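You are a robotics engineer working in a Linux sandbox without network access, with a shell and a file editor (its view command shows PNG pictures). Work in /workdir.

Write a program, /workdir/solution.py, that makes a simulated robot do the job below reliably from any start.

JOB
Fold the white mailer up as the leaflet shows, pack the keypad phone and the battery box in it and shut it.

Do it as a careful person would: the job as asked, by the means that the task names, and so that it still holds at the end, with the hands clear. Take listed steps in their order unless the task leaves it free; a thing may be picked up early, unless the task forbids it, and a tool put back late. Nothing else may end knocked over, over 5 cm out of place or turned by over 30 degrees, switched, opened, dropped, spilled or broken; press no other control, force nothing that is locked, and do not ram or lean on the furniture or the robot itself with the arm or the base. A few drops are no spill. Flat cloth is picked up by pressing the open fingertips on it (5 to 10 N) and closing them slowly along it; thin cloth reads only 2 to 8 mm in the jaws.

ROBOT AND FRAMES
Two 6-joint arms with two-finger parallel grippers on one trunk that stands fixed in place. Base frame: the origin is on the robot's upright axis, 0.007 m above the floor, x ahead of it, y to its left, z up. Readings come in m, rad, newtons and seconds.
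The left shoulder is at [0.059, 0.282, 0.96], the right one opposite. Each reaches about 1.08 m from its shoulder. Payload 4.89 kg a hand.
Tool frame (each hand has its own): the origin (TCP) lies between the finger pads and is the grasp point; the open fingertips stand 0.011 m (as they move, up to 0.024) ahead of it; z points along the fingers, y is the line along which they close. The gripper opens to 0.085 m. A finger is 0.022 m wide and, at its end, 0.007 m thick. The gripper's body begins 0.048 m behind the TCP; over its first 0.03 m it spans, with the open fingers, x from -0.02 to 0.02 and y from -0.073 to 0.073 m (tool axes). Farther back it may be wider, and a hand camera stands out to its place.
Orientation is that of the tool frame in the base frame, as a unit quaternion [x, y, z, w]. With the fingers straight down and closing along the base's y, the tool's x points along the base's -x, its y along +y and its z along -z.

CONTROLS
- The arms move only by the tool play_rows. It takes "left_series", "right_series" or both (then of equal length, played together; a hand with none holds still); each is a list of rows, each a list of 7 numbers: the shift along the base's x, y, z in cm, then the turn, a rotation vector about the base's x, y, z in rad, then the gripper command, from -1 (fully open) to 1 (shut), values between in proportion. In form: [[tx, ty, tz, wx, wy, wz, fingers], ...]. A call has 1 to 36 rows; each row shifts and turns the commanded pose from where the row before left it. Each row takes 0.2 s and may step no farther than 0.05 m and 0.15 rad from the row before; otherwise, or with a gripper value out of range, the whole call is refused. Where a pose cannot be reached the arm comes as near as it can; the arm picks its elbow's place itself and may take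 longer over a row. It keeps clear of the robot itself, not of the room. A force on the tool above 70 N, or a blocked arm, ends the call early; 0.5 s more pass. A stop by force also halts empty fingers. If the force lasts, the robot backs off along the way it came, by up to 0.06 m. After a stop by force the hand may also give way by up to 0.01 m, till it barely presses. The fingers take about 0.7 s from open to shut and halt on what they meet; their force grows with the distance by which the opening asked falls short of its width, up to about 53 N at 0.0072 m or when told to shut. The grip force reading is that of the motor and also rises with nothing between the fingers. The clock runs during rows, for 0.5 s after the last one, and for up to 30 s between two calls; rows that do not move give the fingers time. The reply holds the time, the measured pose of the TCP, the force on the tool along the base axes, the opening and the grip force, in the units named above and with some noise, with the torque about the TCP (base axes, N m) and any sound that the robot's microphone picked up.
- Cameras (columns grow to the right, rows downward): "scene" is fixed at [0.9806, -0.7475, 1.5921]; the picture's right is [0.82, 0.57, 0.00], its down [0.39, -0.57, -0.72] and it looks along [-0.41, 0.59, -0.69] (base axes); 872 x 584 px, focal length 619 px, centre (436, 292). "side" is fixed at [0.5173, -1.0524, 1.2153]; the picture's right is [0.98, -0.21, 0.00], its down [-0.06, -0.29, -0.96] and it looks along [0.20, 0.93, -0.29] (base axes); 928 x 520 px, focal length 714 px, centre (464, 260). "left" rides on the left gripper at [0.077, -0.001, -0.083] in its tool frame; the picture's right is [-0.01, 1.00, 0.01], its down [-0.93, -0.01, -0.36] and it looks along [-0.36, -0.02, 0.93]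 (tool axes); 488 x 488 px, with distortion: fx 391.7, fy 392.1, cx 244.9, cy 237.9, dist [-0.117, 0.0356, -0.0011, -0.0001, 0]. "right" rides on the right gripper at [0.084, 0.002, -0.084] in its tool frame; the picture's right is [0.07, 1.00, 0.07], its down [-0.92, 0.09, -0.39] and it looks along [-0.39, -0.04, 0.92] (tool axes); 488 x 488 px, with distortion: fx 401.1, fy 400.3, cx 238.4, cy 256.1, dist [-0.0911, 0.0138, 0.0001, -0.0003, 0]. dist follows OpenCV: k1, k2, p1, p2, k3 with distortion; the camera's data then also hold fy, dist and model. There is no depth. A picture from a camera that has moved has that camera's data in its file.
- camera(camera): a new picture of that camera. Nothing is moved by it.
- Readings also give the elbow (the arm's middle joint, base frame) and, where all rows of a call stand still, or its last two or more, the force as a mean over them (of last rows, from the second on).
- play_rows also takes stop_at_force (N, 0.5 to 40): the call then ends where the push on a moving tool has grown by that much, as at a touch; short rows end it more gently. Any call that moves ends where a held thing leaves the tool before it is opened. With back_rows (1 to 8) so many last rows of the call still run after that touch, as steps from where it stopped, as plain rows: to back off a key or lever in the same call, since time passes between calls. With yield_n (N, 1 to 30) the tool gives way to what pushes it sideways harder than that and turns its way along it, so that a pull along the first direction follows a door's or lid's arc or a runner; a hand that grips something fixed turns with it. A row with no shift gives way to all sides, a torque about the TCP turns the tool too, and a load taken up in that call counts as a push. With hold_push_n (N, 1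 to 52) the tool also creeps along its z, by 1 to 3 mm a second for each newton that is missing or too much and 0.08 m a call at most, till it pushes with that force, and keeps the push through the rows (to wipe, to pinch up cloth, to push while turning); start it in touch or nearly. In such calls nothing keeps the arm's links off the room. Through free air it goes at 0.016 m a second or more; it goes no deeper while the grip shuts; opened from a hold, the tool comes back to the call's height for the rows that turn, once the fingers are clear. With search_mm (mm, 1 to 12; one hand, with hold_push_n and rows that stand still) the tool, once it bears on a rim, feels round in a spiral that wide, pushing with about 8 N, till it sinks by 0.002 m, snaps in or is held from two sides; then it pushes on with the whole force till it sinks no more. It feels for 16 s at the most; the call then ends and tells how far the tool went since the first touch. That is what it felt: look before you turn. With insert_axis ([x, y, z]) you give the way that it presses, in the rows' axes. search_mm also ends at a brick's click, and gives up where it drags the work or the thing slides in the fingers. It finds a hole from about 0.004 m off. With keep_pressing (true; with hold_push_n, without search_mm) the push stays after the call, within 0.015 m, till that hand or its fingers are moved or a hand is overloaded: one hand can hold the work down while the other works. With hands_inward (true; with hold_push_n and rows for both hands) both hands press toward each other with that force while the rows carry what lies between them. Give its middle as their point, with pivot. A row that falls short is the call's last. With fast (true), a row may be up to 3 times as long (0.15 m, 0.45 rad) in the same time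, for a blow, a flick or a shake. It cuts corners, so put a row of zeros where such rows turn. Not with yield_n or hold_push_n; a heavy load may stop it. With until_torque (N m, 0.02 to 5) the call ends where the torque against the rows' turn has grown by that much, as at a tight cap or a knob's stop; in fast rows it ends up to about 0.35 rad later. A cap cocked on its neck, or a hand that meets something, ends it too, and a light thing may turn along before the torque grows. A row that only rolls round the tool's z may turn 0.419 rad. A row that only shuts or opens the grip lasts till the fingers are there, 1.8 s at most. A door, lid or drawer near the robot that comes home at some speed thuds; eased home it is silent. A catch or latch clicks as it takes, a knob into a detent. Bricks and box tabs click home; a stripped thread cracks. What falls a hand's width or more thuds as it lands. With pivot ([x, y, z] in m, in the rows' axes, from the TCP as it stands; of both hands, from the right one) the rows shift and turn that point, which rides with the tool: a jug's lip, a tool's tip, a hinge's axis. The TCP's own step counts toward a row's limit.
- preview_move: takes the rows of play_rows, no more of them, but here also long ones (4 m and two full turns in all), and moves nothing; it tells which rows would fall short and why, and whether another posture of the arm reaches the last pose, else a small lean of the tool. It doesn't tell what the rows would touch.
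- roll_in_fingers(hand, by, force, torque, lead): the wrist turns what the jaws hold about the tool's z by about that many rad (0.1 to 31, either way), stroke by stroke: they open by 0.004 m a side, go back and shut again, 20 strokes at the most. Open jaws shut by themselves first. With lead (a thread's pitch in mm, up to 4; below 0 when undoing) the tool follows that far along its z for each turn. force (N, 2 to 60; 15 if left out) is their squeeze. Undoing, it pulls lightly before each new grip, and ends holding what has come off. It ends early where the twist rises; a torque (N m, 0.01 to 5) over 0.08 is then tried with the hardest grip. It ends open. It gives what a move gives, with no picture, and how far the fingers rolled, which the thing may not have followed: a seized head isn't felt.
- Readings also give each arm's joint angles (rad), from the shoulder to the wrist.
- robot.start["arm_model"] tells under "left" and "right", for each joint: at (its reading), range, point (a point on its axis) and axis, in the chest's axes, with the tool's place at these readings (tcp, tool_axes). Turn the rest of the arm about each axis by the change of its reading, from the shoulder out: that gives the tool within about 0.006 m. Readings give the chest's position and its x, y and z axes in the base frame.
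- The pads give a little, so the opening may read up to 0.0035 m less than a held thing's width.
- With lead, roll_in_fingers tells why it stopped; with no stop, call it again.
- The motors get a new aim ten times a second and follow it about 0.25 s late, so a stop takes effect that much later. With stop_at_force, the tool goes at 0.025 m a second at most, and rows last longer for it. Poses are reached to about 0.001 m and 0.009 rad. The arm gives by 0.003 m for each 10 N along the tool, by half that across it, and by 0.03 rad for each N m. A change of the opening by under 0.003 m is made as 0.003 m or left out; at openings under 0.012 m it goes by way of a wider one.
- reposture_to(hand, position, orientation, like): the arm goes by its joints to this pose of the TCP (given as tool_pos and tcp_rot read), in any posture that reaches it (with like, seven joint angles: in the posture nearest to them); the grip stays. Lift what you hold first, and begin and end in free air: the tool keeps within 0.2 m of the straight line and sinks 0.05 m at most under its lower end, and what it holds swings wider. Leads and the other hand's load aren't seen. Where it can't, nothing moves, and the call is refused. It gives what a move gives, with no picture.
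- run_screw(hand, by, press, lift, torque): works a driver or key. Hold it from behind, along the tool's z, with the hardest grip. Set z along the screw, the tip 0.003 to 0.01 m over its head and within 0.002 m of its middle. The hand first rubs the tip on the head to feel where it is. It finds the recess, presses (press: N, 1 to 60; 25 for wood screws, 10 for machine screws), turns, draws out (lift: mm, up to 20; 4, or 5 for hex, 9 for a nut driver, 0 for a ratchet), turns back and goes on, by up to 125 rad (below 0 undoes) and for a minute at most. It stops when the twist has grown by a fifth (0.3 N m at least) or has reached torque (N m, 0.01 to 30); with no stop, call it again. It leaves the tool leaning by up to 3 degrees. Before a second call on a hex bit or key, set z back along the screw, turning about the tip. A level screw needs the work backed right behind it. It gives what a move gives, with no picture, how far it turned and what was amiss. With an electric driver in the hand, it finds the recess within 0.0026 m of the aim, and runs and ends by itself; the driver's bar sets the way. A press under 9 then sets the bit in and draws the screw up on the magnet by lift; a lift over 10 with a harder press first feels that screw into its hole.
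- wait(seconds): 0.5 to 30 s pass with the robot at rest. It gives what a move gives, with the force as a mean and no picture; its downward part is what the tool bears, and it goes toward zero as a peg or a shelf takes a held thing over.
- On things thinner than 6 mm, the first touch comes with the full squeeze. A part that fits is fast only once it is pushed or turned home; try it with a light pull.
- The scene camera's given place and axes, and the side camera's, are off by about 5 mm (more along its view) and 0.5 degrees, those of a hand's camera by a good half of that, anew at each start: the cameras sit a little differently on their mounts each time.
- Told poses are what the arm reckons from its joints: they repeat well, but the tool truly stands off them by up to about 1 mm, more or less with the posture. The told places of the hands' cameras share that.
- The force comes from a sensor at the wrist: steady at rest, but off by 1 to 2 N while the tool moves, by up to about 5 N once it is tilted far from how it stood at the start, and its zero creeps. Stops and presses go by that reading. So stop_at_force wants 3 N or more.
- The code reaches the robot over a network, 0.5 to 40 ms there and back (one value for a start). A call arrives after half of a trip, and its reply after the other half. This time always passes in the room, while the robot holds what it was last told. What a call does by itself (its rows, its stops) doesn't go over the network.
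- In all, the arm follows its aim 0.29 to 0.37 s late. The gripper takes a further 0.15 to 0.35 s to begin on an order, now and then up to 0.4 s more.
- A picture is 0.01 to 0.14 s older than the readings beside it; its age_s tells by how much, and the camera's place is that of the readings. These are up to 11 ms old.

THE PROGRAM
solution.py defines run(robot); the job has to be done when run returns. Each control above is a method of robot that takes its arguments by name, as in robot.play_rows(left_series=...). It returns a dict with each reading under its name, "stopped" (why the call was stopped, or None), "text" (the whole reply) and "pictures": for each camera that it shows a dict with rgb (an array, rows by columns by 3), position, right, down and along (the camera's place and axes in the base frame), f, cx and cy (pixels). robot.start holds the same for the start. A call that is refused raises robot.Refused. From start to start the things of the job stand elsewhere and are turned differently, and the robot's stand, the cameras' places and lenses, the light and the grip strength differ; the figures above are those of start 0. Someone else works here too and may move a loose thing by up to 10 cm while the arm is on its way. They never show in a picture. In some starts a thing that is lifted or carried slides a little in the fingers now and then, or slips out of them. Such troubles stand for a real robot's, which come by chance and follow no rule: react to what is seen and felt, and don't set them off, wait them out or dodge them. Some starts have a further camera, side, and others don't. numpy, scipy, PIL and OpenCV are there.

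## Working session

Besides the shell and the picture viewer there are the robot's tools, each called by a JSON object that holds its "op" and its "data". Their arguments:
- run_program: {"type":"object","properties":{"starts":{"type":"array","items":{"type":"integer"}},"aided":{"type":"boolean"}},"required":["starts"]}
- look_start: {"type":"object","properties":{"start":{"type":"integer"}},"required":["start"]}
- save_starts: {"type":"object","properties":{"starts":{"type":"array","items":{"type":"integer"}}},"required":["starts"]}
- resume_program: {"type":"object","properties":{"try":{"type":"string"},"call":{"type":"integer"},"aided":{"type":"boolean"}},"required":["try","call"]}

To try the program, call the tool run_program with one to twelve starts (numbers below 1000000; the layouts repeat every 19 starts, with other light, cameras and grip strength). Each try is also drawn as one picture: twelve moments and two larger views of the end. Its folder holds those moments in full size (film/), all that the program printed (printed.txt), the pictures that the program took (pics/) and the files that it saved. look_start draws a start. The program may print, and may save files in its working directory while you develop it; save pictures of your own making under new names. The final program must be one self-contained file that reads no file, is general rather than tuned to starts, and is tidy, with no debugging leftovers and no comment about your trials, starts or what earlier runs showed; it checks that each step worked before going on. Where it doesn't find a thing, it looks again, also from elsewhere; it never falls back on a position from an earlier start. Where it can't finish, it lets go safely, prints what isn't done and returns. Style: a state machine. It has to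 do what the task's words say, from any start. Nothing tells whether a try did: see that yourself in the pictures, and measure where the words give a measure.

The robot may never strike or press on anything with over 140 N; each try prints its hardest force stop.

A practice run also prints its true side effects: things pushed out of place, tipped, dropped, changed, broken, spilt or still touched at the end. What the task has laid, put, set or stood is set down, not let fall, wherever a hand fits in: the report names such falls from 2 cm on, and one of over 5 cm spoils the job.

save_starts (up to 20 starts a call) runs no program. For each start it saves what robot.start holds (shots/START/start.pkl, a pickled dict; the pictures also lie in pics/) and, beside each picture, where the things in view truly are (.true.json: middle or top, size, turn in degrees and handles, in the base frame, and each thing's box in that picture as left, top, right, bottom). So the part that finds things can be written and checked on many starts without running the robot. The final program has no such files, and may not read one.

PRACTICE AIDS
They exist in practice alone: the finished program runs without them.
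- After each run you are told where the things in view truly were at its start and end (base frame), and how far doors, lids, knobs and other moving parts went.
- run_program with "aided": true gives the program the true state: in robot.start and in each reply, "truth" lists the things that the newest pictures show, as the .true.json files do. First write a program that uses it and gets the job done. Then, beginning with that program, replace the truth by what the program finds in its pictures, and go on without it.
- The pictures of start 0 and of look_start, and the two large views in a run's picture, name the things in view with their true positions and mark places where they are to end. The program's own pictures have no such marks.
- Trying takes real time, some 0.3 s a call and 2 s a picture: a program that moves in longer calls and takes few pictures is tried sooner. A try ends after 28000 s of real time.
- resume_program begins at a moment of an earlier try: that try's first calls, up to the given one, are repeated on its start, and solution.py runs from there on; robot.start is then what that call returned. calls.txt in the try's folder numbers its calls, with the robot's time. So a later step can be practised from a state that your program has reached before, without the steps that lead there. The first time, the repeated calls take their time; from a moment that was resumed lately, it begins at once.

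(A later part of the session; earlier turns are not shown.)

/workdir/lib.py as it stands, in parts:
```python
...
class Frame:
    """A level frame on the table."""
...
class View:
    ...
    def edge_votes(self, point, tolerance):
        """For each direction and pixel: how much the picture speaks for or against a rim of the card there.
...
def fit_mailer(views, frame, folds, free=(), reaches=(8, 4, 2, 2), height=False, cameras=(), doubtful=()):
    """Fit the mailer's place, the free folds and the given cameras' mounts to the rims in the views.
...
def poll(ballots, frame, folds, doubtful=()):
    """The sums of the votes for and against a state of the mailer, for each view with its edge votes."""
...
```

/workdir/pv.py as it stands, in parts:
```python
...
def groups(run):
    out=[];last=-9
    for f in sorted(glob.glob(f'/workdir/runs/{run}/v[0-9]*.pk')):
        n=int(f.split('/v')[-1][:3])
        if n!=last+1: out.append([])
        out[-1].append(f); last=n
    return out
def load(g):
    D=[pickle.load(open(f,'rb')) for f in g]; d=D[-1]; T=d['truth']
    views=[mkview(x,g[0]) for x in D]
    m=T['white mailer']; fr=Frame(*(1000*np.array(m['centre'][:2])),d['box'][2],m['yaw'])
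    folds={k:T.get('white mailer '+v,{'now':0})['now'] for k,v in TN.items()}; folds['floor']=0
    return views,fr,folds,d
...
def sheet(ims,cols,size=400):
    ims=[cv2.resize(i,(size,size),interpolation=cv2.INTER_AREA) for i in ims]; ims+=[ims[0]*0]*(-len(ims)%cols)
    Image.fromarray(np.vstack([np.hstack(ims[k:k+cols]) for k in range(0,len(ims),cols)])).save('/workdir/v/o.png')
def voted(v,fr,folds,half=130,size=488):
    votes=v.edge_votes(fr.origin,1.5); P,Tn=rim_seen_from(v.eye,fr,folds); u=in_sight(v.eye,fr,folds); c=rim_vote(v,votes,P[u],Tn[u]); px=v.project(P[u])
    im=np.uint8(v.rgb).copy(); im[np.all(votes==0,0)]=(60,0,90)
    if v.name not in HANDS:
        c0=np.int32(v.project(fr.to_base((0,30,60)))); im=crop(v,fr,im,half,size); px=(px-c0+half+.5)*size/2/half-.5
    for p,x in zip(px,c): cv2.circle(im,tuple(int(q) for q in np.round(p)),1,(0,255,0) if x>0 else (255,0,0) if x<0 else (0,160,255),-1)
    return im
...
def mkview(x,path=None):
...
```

```bash
cd /workdir && cat src/b_model.py; cat > t_.py <<'EOF'
from pv import *
ims=[]
for r in('063_start6','053_start16'):
    g=groups(r)[-1]; D=[pickle.load(open(f,'rb')) for f in g]; d=D[-1]; vs=[mkview(x) for x in D][:3]; fr=Frame(*d['box'])
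    f={**d['folds'],'flap':90}; fr=fit_mailer(vs,fr,f,reaches=(10,5,2),doubtful=['lid'])[0]
    B={v:v.edge_votes(fr.origin,1.5) for v in vs}
    for a in range(70,96,3): print(a,poll(B,fr,{**f,'lid':a}).round().ravel(),poll(B,fr,{**f,'lid':a}).sum().round())
    if not ims: ims+=[voted(v,fr,{**f,'lid':79}) for v in vs]
sheet(ims,3,480)
EOF
python3 t_.py
```

```text
# ---------------------------------------------------------------- the mailer
# Its frame: the origin under the middle of the floor panel, y toward the lid, z up.

CARD = 3.0
WALL_Y, WALL_H, EAR_X, EAR_L = 54.0, 59.0, 90.0, 50.0
SIDE_X, TOP_W, INNER_H = 93.3, 6.7, 57.5
LID_L, WING_X, WING_L, FLAP_L = 104.6, 82.0, 50.5, 53.4
SIDE_END = SIDE_X + WALL_H + TOP_W + INNER_H
FLAP_END = WALL_Y + WALL_H + LID_L + FLAP_L
RIM_Z = WALL_H + CARD / 2


class Panel:
    """A panel of the flat blank: where it hinges on its parent, and its runs of cut edge.

    Its rim is sampled all round; between the runs lie creases and slits.
    """

    def __init__(self, parent, hinge, cuts):
        self.parent = parent
        self.hinge = np.r_[hinge, CARD / 2]
        self.axis = np.r_[unit(bearing(hinge) - 90), 0]
        outline = np.vstack(cuts).astype(float)
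        sense = np.sign(cv2.contourArea(outline.astype(np.float32), True))
        is_cut = [k + 1 < len(run) for run in cuts for k in range(len(run))]
        samples = []
        for a, b, cut in zip(outline, np.roll(outline, -1, 0), is_cut):
            count, way = int(round(np.hypot(*(b - a)) / (4 if cut else 8))), bearing(sense * (b - a))
            samples += [(a + (b - a) * (k + 0.5) / count + (not cut) * 0.8 * unit(way - 90), unit(way), cut)
                        for k in range(count)]
        self.points, self.tangents, self.cut = map(np.array, zip(*samples))
        self.corner = outline.min(0) - 2
        self.mask = np.zeros((np.ptp(outline, axis=0)[::-1] + 5).astype(int), np.uint8)
        cv2.fillPoly(self.mask, [np.round(outline - self.corner).astype(np.int32)], 1)

    def covers(self, points):
        cells = np.clip(np.round(points - self.corner), 0, np.array(self.mask.shape[::-1]) - 1).astype(int)
        return self.mask[cells[:, 1], cells[:, 0]] > 0


def cut_blank():
    def mirrored(run, sx, sy=1):
        return [(sx * x, sy * y) for x, y in run]

    def both_halves(run):
        return run + mirrored(run, -1)[::-1]

    notch = [(11 * cos(a), 11 * sin(a) - 113) for a in (0, 25, 50, 77)]
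    flap_corner = [(56 + 22 * cos(a), 249 + 22 * sin(a)) for a in (0, 22, 45, 68, 90)]
    wing = [(83, 116), (90, 117), (100, 122), (110, 129), (120, 140), (127, 151), (132.5, 160), (132.5, 194),
            (83, 212)]
    panels = {
        "floor": Panel(None, (0, WALL_Y), [[p] for p in both_halves([(SIDE_X, -WALL_Y), (SIDE_X, WALL_Y)])]),
        "front": Panel("floor", (0, -WALL_Y), [[(90, -54)], both_halves([(90, -113)] + notch), [(-90, -54)]]),
        "back": Panel("floor", (0, WALL_Y), [[p] for p in both_halves([(90, 54), (90, 113)])]),
        "lid": Panel("back", (0, 113), [[p] for p in both_halves([(82.5, 113), (82.5, 217.6)])]),
        "flap": Panel("lid", (0, 217.6), [both_halves([(78, 217.6)] + flap_corner)]),
    }
    ear = [(90, 57), (136, 57), (140, 61), (140, 96), (115, 109.5), (90, 111.3)]
    for side in (-1, 1):
        for wall, sy in (("front", -1), ("back", 1)):
            run = mirrored(ear, side, sy)
            panels[wall + " ear", side] = Panel(wall, (side * EAR_X, 0), [run[:1], run[1:]])
        outer = [[(SIDE_X, -55.5)], [(140, -55.5), (152.3, -55.5)], [(152.3, 55.5), (140, 55.5)], [(SIDE_X, 55.5)]]
        top = [[(152.3, -51.5), (159, -51.5)], [(159, 51.5), (152.3, 51.5)]]
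        inner = [[(159, -51.5), (SIDE_END, -48.7), (SIDE_END, -41)], [(SIDE_END, -16), (SIDE_END, 16)],
                 [(SIDE_END, 41), (SIDE_END, 48.7), (159, 51.5)]]
        panels["outer", side] = Panel("floor", (side * SIDE_X, 0), [mirrored(r, side) for r in outer])
        panels["top", side] = Panel(("outer", side), (side * 152.3, 0), [mirrored(r, side) for r in top])
        panels["inner", side] = Panel(("top", side), (side * 159, 0), [mirrored(r, side) for r in inner])
        panels["wing", side] = Panel("lid", (side * WING_X, 0), [mirrored(wing, side)])
    return panels


PANELS = cut_blank()
RIM_PANELS = [name for name, panel in PANELS.items() for _ in panel.points]
RIM_IS_CUT = np.concatenate([panel.cut for panel in PANELS.values()])
OUTLINE = np.vstack([panel.points for panel in PANELS.values()])[RIM_IS_CUT]
OUTLINE_NORMALS = np.vstack([panel.tangents for panel in PANELS.values()])[RIM_IS_CUT] @ [[0, -1], [1, 0]]


def folded(name, angle):
    """The angles of a fold and of those that go with it: a side wall's three creases bend together."""
    if name[0] != "outer":
        return {name: angle}
    return {name: angle, **{(panel, name[1]): np.interp(angle, [0, 52, 80], [0, sprung, 90])
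                            for panel, sprung in (("top", 33), ("inner", 70))}}


def fold_panels(frame, folds):
    """For each panel, the rotation and shift that take its flat coordinates to the base frame."""
    placed = {None: (frame.axes, frame.origin)}
    for name, panel in PANELS.items():
        rot, shift = placed[panel.parent]
        bend = cv2.Rodrigues(panel.axis * np.radians(folds.get(name, 0.0)))[0]
        placed[name] = rot @ bend, shift + rot @ (panel.hinge - bend @ panel.hinge)
    return placed


def rim_seen_from(eye, frame, folds):
    """Points on the rims of the faces turned to the eye, and tangents that keep the card on their left."""
    placed = fold_panels(frame, folds)
    points, tangents = [], []
    for name, panel in PANELS.items():
        rot, shift = placed[name]
        inside = (eye - shift) @ rot[:, 2] > CARD / 2
        points.append(panel.points @ rot[:, :2].T + shift + inside * CARD * rot[:, 2])
        tangents.append(panel.tangents @ rot[:, :2].T * (1 if inside else -1))
    return np.vstack(points), np.vstack(tangents)


def in_sight(eye, frame, folds, doubtful=()):
    """Which rim points show: those that no panel hides and, unless they are cut edge, no panel backs.

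    Panels that hang on a doubtful fold are left out.
    """
    def sure(name):
        return name is None or name not in doubtful and sure(PANELS[name].parent)

    points, tangents = rim_seen_from(eye, frame, folds)
    outward = np.cross(points - eye, tangents)
    probes = points + ~RIM_IS_CUT[:, None] * 5 * outward / np.linalg.norm(outward, axis=1, keepdims=True)
    sure_panels = set(filter(sure, PANELS))
    clear = np.array([name in sure_panels for name in RIM_PANELS])
    for name, (rot, shift) in fold_panels(frame, folds).items():
        if name in sure_panels:
            local, local_eye = (probes - shift) @ rot, (eye - shift) @ rot
            share = (CARD / 2 - local[:, 2]) / (local_eye[2] - local[:, 2] + 1e-9)
            hits = local + share[:, None] * (local_eye - local)
            clear &= ~(((share > 0) | ~RIM_IS_CUT) & (share < 1) & PANELS[name].covers(hits[:, :2]))
    return clear
70 [151. -34. 133. -31. 120. -39.] 300.0
73 [176. -29. 158. -27. 150. -31.] 397.0
76 [181. -24. 163. -20. 157. -23.] 434.0
79 [188. -17. 168. -15. 160. -20.] 464.0
82 [195. -10. 172. -11. 159. -19.] 486.0
85 [192.  -8. 171.  -7. 155. -13.] 489.0
88 [163.  -4. 143.  -5. 151.  -4.] 444.0
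91 [158.  -4. 141.  -4. 150.  -4.] 436.0
94 [157.  -4. 139.  -4. 150.  -4.] 434.0
70 [ 67. -50.  83. -49.  68. -27.] 92.0
73 [ 94. -47. 103. -47.  75. -27.] 151.0
76 [102. -45. 113. -40.  75. -28.] 177.0
79 [112. -41. 119. -34.  78. -27.] 207.0
82 [117. -39. 125. -26.  75. -26.] 226.0
85 [115. -35. 122. -24.  75. -24.] 228.0
88 [106. -30. 109. -21.  68. -20.] 212.0
91 [107. -29. 106. -20.  68. -19.] 212.0
94 [107. -29. 106. -20.  70. -19.] 214.0
```

View /workdir/v/o.png

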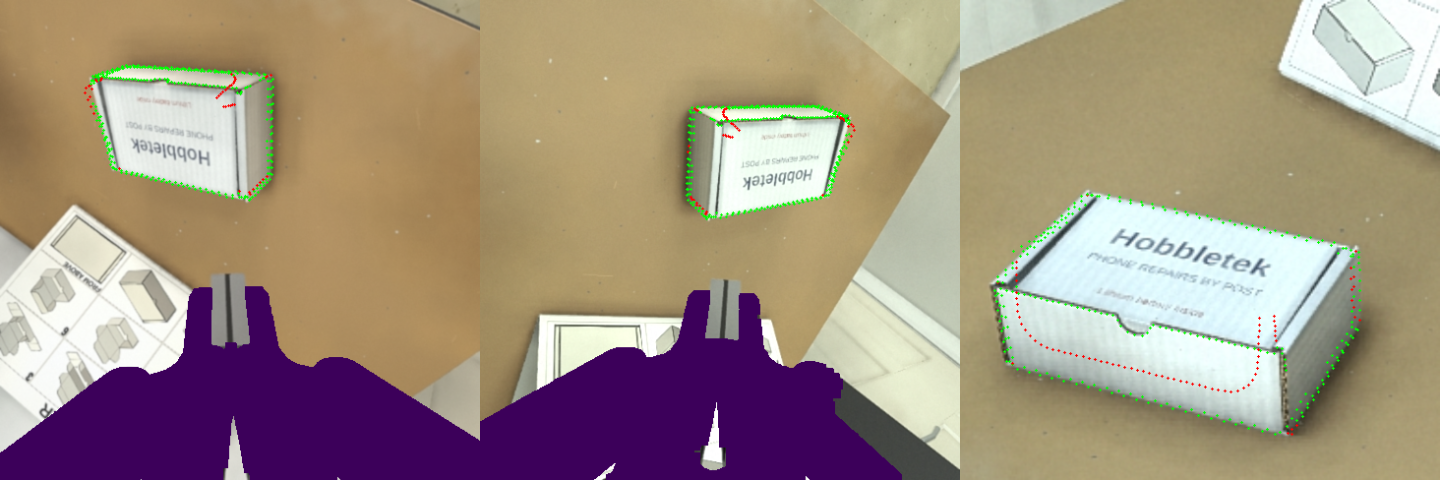

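```bash
cd /workdir && wc -l src/*.py && cat t_in.py
```

```text
  248 src/a_core.py
  133 src/b_model.py
  292 src/c_vision.py
  118 src/d_table.py
  146 src/e_plan.py
  120 src/f_poses.py
  337 src/g_bench.py
  442 src/h_steps.py
  125 src/z_dev.py
 1961 total
from pv import *
for r in sorted(sum((glob.glob(f'runs/{k}_*') for k in sys.argv[1:]),[])):
    out=[]; n=0
    for g in groups(r[5:]):
        if len(g)<2: continue
        D=[pickle.load(open(f,'rb')) for f in g]; d=D[-1]
        if min(d['folds']['outer',s] for s in(-1,1))<80 or d['state'] not in('roll_side','pack','press_lid'): continue
        vs=[mkview(x) for x in D]; fr=Frame(*d['box'])
        if d['state']=='press_lid':
            out.append('L%.0f'%follow_mailer(vs[:3],fr,{**d['folds'],'flap':90},['lid'])[1]['lid']); continue
        out.append('/'.join(str(max([seen_on(v,nm,fr,np.arange(-78,79),np.arange(-46,47),RIM_Z).sum() for v in vs if v.name in HANDS])) for nm in ITEM_LENGTHS))
    print(r[5:],*out,[np.round(x['colours'][1]).astype(int).tolist() for x in D[:2]])
```

```bash
cd /workdir && cat src/h_steps.py
```

```text
# ---------------------------------------------------------------- the job

Stage = namedtuple("Stage", "state side least")


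def stages_led_by(lead):
    """The leaflet's steps: the state, the side that works, and the least angles (or count) that it must leave."""
    def ears(side):
        return {("front ear", side): 83, ("back ear", side): 83}

    return [Stage("lift_front", lead, {"front": 20}),
            Stage("raise_back", lead, {"back": 17}),
            Stage("fold_front", -lead, {"front": 79}),
            Stage("fold_back", lead, {"back": 79}),
            *(Stage("fold_ears", side, ears(side)) for side in (-lead, lead)),
            *(Stage("roll_side", side, {("outer", side): 80}) for side in (lead, -lead)),
            *(Stage("pack", 0, {"packed": count}) for count in (1, 2)),
            *(Stage("fold_wing", side, {("wing", side): 85}) for side in (-lead, lead)),
            Stage("fold_flap", lead, {"flap": 42}),
            Stage("tuck_flap", lead, {"lid": 72}),
            Stage("press_lid", lead, {"lid": 85})]


class Job(Bench):
    """The state machine: each state is a method that returns the name of the next, or None at the end."""

    MOST_RECOVERIES, MOST_PLANS = 6, 10

    def __init__(self, robot):
        super().__init__(robot)
        self.state = "survey"
        self.visits = Counter()
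        self.stages = []
        self.legs = []
        self.in_the_way = []
        self.cleared = []

    @property
    def side(self):
        return self.stages[0].side

    def advance(self):
        self.visits[self.state] += 1
        try:
            self.state = getattr(self, self.state)()
        except (Trouble, self.rig.robot.Refused) as trouble:
            print(f"{self.state}: {trouble}")
            self.state = "recover" if self.visits["recover"] < self.MOST_RECOVERIES else "give_up"

    def stage_is_done(self):
        reached = {**self.folds, "packed": len(self.packed)}
        return all(reached[name] >= least for name, least in self.stages[0].least.items())

    # ---- between the stages

    def check(self):
        """Go on to the next stage if the last look bears this one out."""
        if not self.stage_is_done():
            raise Trouble(f"{self.stages[0].state} did not take")
        self.stages.pop(0)
        self.visits.clear()
        return self.stages[0].state if self.stages else "finish"

    def recover(self):
        """Let go, look at the work with both hands' cameras, and take the stage up again."""
        self.withdraw()
        if not self.stages:
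            self.rest(*HANDS)
            return "survey"
        for side in sorted((-1, 1), key=lambda side: -self.rig.aim[HAND_OF_SIDE[side]][2]):
            self.step_aside(side, clearance=240)
        loose = ("floor", "front", "back") if self.folds["back"] < 45 else ("lid",)
        self.observe(*self.stages[0].least, *loose)
        return "check" if self.stage_is_done() else self.stages[0].state

    def give_up(self):
        self.withdraw()
        with contextlib.suppress(Trouble):
            self.rest(*HANDS)
        print("Not done:", ", ".join(stage.state.replace("_", " ") for stage in self.stages or stages_led_by(1)))

    def finish(self):
        print("The mailer is folded, packed and shut.")

    # ---- getting the flat blank into place

    def survey(self):
        """Find the flat blank, the table and the things to pack."""
        def spot_blank(views):
            heights = self.rig.shoulder_height - np.arange(120, 340, 50)
            blank, support = max((find_blank(view, heights) for view in views), key=lambda found: found[1])
            if support > 0.5:
                self.box = blank
            return support > 0.5

        spotted = spot_blank(self.fixed_views())
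        views = [self.overview(hand, self.box.to_base((*BLANK_MIDDLE, 0))) for hand in HANDS]
        self.rest(*HANDS)
        views += self.fixed_views()
        if not spotted and not spot_blank(views):
            raise Trouble("the flat mailer is not to be seen")
        self.box, _, support = fit_mailer(views, self.box, {}, reaches=(25, 16, 8, 4, 2), height=True,
                                          cameras=self.rig.cameras.values())
        if support < 0.5:
            raise Trouble("the cameras do not agree on the flat mailer")
        for view in views:
            view.learn_colours(self.box)
        self.table = Table(views, self.box)
        views = [self.view_table(side) for side in (-1, 1)] + views
        self.table = Table(views, self.box)
        for name in set(ITEM_LENGTHS) - self.note_items(views):
            self.locate(name)
        return "plan"

    def plan(self):
        """Choose the next move that brings the blank to where both arms can fold it."""
        movable = [name for name in self.items if name not in self.cleared]
        self.in_the_way, self.legs = plan_slide(self.box, self.table, self.items, movable, self.rig.arm_base)
        if self.in_the_way:
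            return "make_room"
        if not self.legs or self.visits["plan"] > self.MOST_PLANS:
            return "measure"
        return "drag_blank" if self.legs[0][0] is None else "slide_blank"

    def make_room(self):
        name = self.in_the_way[0]
        frames = [self.box] + [frame for _, leg in self.legs for frame in leg]
        self.rest(*HANDS)
        self.locate(name)
        self.shift_item(name, covered(ELBOW_ROOM, frames))
        self.cleared.append(name)
        return "plan"

    def drag_blank(self):
        """Press lightly on the blank's middle and draw it along; it lags a little behind the fingers."""
        start, end = (frame.to_base((*BLANK_MIDDLE, 0)) for frame in (self.box, self.legs[0][1][-1]))
        side = self.nearer_side((start + end) / 2)
        hand = HAND_OF_SIDE[side]
        self.rest(OTHER[hand])
        above = self.rig.within_reach(hand, np.r_[start + (0, 0, 18), self.rig.easy_heading(hand, start), 0, 0, 0])
        self.go(hand, *self.way_to(hand, above, 70))
        self.bear_down(side, shifted(above, z=self.feel_top(hand, above) + sole(above)), 10, 0)
        self.go(hand, shifted(self.rig.aim[hand], 1.25 * (end - start)), speed=40)
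        self.let_go(side)
        self.box = self.legs[0][1][-1]
        self.look_at(hand, end, 420)
        self.observe()
        return "plan"

    def slide_blank(self):
        """Cage the blank between both hands' fingertips and take it along the plan's first leg."""
        rig, (cage, frames) = self.rig, self.legs[0]

        def caging(side, frame, slack, lift):
            pose = frame.pose((*(side * cage * (CAGE_CORNER + slack)), 0), headings[side])
            pose = rig.within_reach(HAND_OF_SIDE[side], pose)
            return shifted(pose, z=tops[side] + sole(pose) + lift)

        def twist(side, heading):
            spots = [frame.pose((*(side * cage * CAGE_CORNER), 0), heading) for frame in frames]
            return max(abs(wrap(spot[3] - rig.easy_heading(HAND_OF_SIDE[side], spot))) for spot in spots)

        def both(way, **options):
            self.go_both({hand: way(side) for side, hand in HAND_OF_SIDE.items()}, **options)

        headings = {side: min((FRONT, BACK), key=lambda heading: twist(side, heading)) for side in (-1, 1)}
        tops = dict.fromkeys((-1, 1), self.box.origin[2])
        loose, tight = (7, 14), (0.8, 0.6)
        both(lambda side: self.way_to(HAND_OF_SIDE[side], caging(side, self.box, loose, 75), 75), still=1)
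        if self.observe() > 10:
            return "plan"
        both(lambda side: [caging(side, self.box, loose, 14)])
        for side, hand in HAND_OF_SIDE.items():
            tops[side] = self.feel_top(hand, rig.aim[hand])

        # The fingertips brush the table so as not to ride over the card, and go slowly so as not to judder.
        both(lambda side: [caging(side, self.box, slack, -0.3) for slack in (loose, tight)], speed=25)
        both(lambda side: [caging(side, frame, tight, -0.3) for frame in frames], speed=32)
        both(lambda side: [caging(side, frames[-1], (5, 5), lift) for lift in (1, 120)], still=1)
        self.box = frames[-1]
        self.observe()
        return "plan"

    def measure(self):
        """Fix the table's height by touch, and the blank's place and the cameras' mounts from close views."""
        rig, middle = self.rig, self.box.to_base((0, 30, 0))
        place = Places(*self.box.origin[:2], self.box.yaw, self.table, rig.arm_base)
        lead = min((-1, 1), key=place.strain)
        hand = HAND_OF_SIDE[lead]
        probe = rig.within_reach(hand, self.box.pose((0, 15, 15), FRONT))
        self.rest(OTHER[hand])
        self.go(hand, *self.way_to(hand, probe, 90))
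        top = self.feel_top(hand, probe) - CARD
        views = []
        for hand in (hand, OTHER[hand]):
            views += [self.look_at(hand, middle, *stance) for stance in ((300, -75), (300, 75), (400, 0, 20))]
            self.rest(hand)
        self.box, _, support = fit_mailer(views + self.fixed_views(), Frame(*self.box.origin[:2], top, self.box.yaw), {},
                                          reaches=(10, 6, 3, 2, 2), cameras=rig.cameras.values())
        if support < 0.7:
            raise Trouble("the flat mailer is not where it was")
        self.stages = stages_led_by(lead)
        self.visits.clear()
        return self.stages[0].state

    # ---- front and back wall

    def lift_front(self):
        """Lift the front wall off the table by the friction of a fingertip pressed against its edge."""
        side, hand = self.side, HAND_OF_SIDE[self.side]
        self.step_aside(-1, 1)
        self.observe()
        start = max(self.folds["front"], 0)

        def at(angle, squeeze):
            return self.at_front_edge(side, angle, squeeze, WALL_H * sin(start))

        above = shifted(at(start, -6), (0, 0, 10))
        self.go(hand, *self.way_to(hand, above, 90))
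        level = self.feel_top(hand, above) - 1.2
        self.hold(-side, 0, 20, lean=30, force=48, turn=70)
        self.go(hand, shifted(above, z=level), shifted(at(start, 6.5), z=level), speed=14, still=2)
        self.go(hand, *(at(angle, 6.5) for angle in np.arange(start + 4, 73, 4)), speed=30, still=2)
        self.go(hand, shifted(self.rig.aim[hand], self.box.axes @ (0, -50, 0)), speed=70)
        self.let_go(-side)
        self.step_aside(-1, 1)
        self.folds["front"] = 30
        self.observe("front")
        return "check"

    def raise_back(self):
        """With the back wall held flat, swing the floor up by the front wall, which breaks the back crease."""
        side, hand, front = self.side, HAND_OF_SIDE[self.side], self.folds["front"]
        self.hold(-side, 30, 92, lean=15, turn=70)
        way = [self.pushing(FRONT, side * 40, (-WALL_Y, CARD / 2) + 2 * WALL_Y * unit(angle),
                            angle + np.interp(angle, [0, 6, 66], [22, front, front + 10]), 48, 35, side * 22)
               for angle in range(0, 67, 6)]
        self.go(hand, *self.way_to(hand, shifted(way[0], self.box.axes @ (0, -32, 0)), 70))
        self.go(hand, *way, speed=100, still=10)
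        self.go(hand, *way[-2:3:-1], shifted(way[4], self.box.axes @ (0, -30, 0)), speed=100)
        self.let_go(-side)
        self.step_aside(-side, clearance=130)
        self.hold_floor(side)
        self.folds["back"] = 26
        self.observe("front", "back")
        return "check"

    def fold_front(self):
        """Bend the front wall so far past upright that it springs back to upright."""
        side, hand = self.side, HAND_OF_SIDE[self.side]
        self.hold_floor(-side)
        way = [self.pushing(FRONT, side * 45, (WALL_Y, CARD / 2), angle, 50, np.interp(angle, [30, 130], [35, 10]), side * 8)
               for angle in np.linspace(21, 148, 11)]
        self.go(hand, *self.way_to(hand, shifted(way[0], self.box.axes @ (0, -32, 0)), 90))
        self.go(hand, *way[:-3], speed=60)
        self.go(hand, *way[-3:], speed=18)
        self.rig.wait(6)
        self.go(hand, *way[-2:2:-1], speed=110)
        self.step_aside(side, clearance=120)
        self.folds["front"] = 84
        self.observe("front")
        return "check"

    def fold_back(self):
        """Raise the lid by its flap, then slide down behind it and bend the back wall far past upright."""
        side, hand = self.side, HAND_OF_SIDE[self.side]

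        def behind(angle, radius):
            return self.pushing(BACK, -side * 10, (WALL_Y, CARD / 2), angle, radius, 0, side * 8)

        self.hold(-side, 137, -12, lean=32, force=37, turn=90)
        self.let_go(side)
        self.step_aside(side, clearance=120)
        rising = [self.under_flap(side, angle) for angle in range(10, 131, 10)]
        self.go(hand, shifted(rising[0], self.box.axes @ (side * 110, 0, 0)), rising[0])
        self.go(hand, *rising)
        self.go(hand, behind(138, 150), behind(141, 100), behind(144, 52), behind(148, 50), speed=110)
        self.rig.wait(6)
        self.go(hand, behind(140, 52), behind(135, 170), *rising[:4:-1])
        self.go(hand, shifted(self.rig.aim[hand], self.box.axes @ (side * 130, 0, 0)), self.aside(side), still=1)
        self.let_go(-side)
        self.step_aside(-side)
        self.folds.update(floor=0, back=83)
        self.observe("front", "back")
        return "check"

    # ---- ears and side walls

    def fold_ears(self):
        side, hand = self.side, HAND_OF_SIDE[self.side]
        self.hold(-side, 38, -6, turn=90)
        for wall in ("back", "front"):
            way = [self.behind_ear(wall, side, angle) for angle in range(-15, 166, 15)]
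            self.go(hand, *self.way_to(hand, shifted(way[0], self.box.axes @ (side * 40, 0, 3)), 75))
            self.go(hand, *way, speed=70)
            self.rig.wait(4)
            self.go(hand, *way[-2:4:-1], speed=100)
            self.go(hand, shifted(way[5], self.box.axes @ (side * 60, 0, 30)))
            self.folds[wall + " ear", side] = 93
        self.let_go(-side)
        self.step_aside(-1, 1)
        self.observe("front", "back", ("front ear", side), ("back ear", side))
        return "check"

    def roll_side(self):
        """Raise a side's panels, roll the inner wall over the ears, and press its tabs into their slots."""
        rig, side = self.rig, self.side
        hand, helper = HAND_OF_SIDE[side], HAND_OF_SIDE[-side]
        first = not self.is_rolled(-side)
        self.grip_front(-side)
        if first:
            self.square_back_wall(side)

        # Tipping the box back by its front wall lets the finger under the flat panels.
        way = [self.behind_side(side, angle) for angle in np.linspace(13, 169, 18)]
        grip = rig.aim[helper]
        self.go_both({hand: self.way_to(hand, shifted(way[0], self.box.axes @ (0, -35, 0)), 75),
                      helper: [self.pitched(grip, WALL_Y, 0, -angle) for angle in range(3, 16, 3)]})
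        self.go(hand, way[0], speed=60)
        self.go(helper, grip, speed=40)
        self.go(hand, *way, speed=100)

        self.go(hand, self.astride_side(side, -10, 6), speed=25, still=2)
        way = [self.astride_side(side, angle, 4 * (angle < 20)) for angle in (10, 30, 50, 65, 75, 83, 90)]
        pinch = shifted(way[-1], opening=6)
        rig.clicks = 0
        self.press_on(hand, *way[:3], speed=30)
        for pose in way[3:-1]:
            self.press_on(hand, pose, speed=30)
        self.press_on(hand, pinch, speed=30, still=2)
        if rig.opening(hand) > 12:
            raise Trouble("the inner wall did not come down")

        # The palm presses on the wall's top while the fingers keep the inner wall over the slots.
        self.press_on(hand, shifted(pinch, z=self.box.origin[2] - 10), speed=20, still=2)
        self.folds.update(folded(("outer", side), 90), front=90, back=90)
        self.release(-side)
        if not rig.clicks:
            self.step_aside(-side)
            self.square_back_wall(-side)
            self.step_aside(-side)
        if first and rig.clicks:
            self.bend_lid_back(-side)
        self.press_on(hand, shifted(pinch, z=self.box.origin[2] + 11), speed=60)
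        self.release(side, lift=70)
        self.step_aside(-1, 1)
        self.observe("lid", ("outer", side))
        return "check"

    # ---- packing

    def pack(self):
        """Lay the next thing lengthwise in the middle of the box."""
        name = next(name for name in ITEM_LENGTHS if name not in self.packed)
        side, heading, lean = grasp = self.choose_grasp(self.locate(name))
        hand = HAND_OF_SIDE[side]
        self.step_aside(-side, clearance=240)
        self.pick(name, grasp)

        def at(x, y, z):
            return self.box.pose((x, y - 2.5, z), FRONT + side * 90, (side * lean * cos(heading), 0), self.rig.aim[hand][6])

        way = self.way_in(side, self.items[name])
        self.observe()
        self.carry(*(at(*point, CARRY_LIFT + 5) for point in way), at(*way[-1], 85), at(0, 0, 85), still=1)
        slid = np.clip(self.off_centre(hand, name) @ self.box.axes[:, 0], -25, 25)
        self.carry(at(-slid, 0, 85), at(-slid, 0, 50))
        self.set_down(19)
        self.step_aside(side)
        self.observe("lid")
        return "check"

    # ---- the lid

    def fold_wing(self):
        """While the other hand steadies the lid, bend a wing so far in that it springs back to square."""
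        side, hand = self.side, HAND_OF_SIDE[self.side]
        self.grip_flap(-side, 63)
        way = [self.behind_wing(side, angle, self.folds["lid"]) for angle in range(-15, 166, 15)]
        self.go(hand, *(shifted(way[0], self.box.axes @ (side * x, 12, 0)) for x in (70, 0)), still=1)
        self.go(hand, *way, speed=65)
        self.rig.wait(4)
        self.go(hand, *way[-2:4:-1], speed=100)
        self.go(hand, shifted(way[5], self.box.axes @ (side * 60, 0, 0)), self.aside(side))
        self.release_flap(-side, 63)
        self.folds["wing", side] = 93
        self.observe("lid", ("wing", side))
        return "check"

    def fold_flap(self):
        """Pinch the flap and turn it against the lid, which leans back meanwhile."""
        side, hand = self.side, HAND_OF_SIDE[self.side]
        self.hold_rim(-side)
        self.grip_flap(side, 44)
        for angles in np.linspace((self.folds["lid"], self.folds["flap"]), (-48, 96), 4)[1:]:
            self.press_on(hand, self.astride_flap(side, 44, 0, *angles), speed=40)
        self.rig.wait(5)
        self.press_on(hand, *(self.astride_flap(side, 44, 0, *angles) for angles in ((-30, 70), (-15, 54))), speed=60)
        self.release_flap(side, 44)
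        self.folds.update(lid=-20, flap=54)
        self.observe("lid", "flap")
        return "check"

    def tuck_flap(self):
        """Bring the lid down between two fingers, the front one curling the flap in behind the front wall."""
        side, hand = self.side, HAND_OF_SIDE[self.side]
        self.hold_rim(-side)
        way = [self.astride_lid(side, lid, flap, -8, widest=0)
               for lid, flap in np.linspace((self.folds["lid"], self.folds["flap"]), (10, 63), 4)]
        self.go(hand, *self.way_to(hand, shifted(way[0], self.box.axes @ (0, 14, 0)), 235))
        self.go(hand, *way, speed=50)
        self.go(hand, self.astride_lid(side, 10, 63, -8, 30), speed=25, still=1)
        for lid, flap, lean, slack in ((20, 68, -5, 20), (30, 78, 0, 10), (38, 92, 5, 3), (43, 108, 9, 0),
                                       (48, 123, 13, 0), (58, 124, 19, 0), (68, 120, 24, 0)):
            self.press_on(hand, self.astride_lid(side, lid, flap, lean, slack), speed=25)
        self.press_on(hand, self.on_lid(side, 70, 64, 70, 20), speed=25)
        self.press_on(hand, *(self.on_lid(side, lid, 64, 70, 0.6 * (90 - lid) - 3) for lid in (75, 82, 89)), speed=30)
        self.go(hand, shifted(self.rig.aim[hand], (0, 0, 70)), speed=80)
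        self.let_go(-side)
        self.step_aside(-1, 1)
        self.folds.update(lid=88, flap=90)
        self.observe("lid", "flap")
        return "check"

    def press_lid(self):
        side, hand = self.side, HAND_OF_SIDE[self.side]
        home = self.on_lid(side, 90, 92, 0, 0)
        self.go(hand, *self.way_to(hand, shifted(home, (0, 0, 30)), 130), still=1)
        self.go(hand, shifted(home, (0, 0, -8)), speed=30)
        self.rig.wait(3)
        self.step_aside(side)
        self.folds.update(lid=91, flap=90)
        self.observe("lid")
        return "check"


def run(robot):
    job = Job(robot)
    while job.state:
        job.advance()
```

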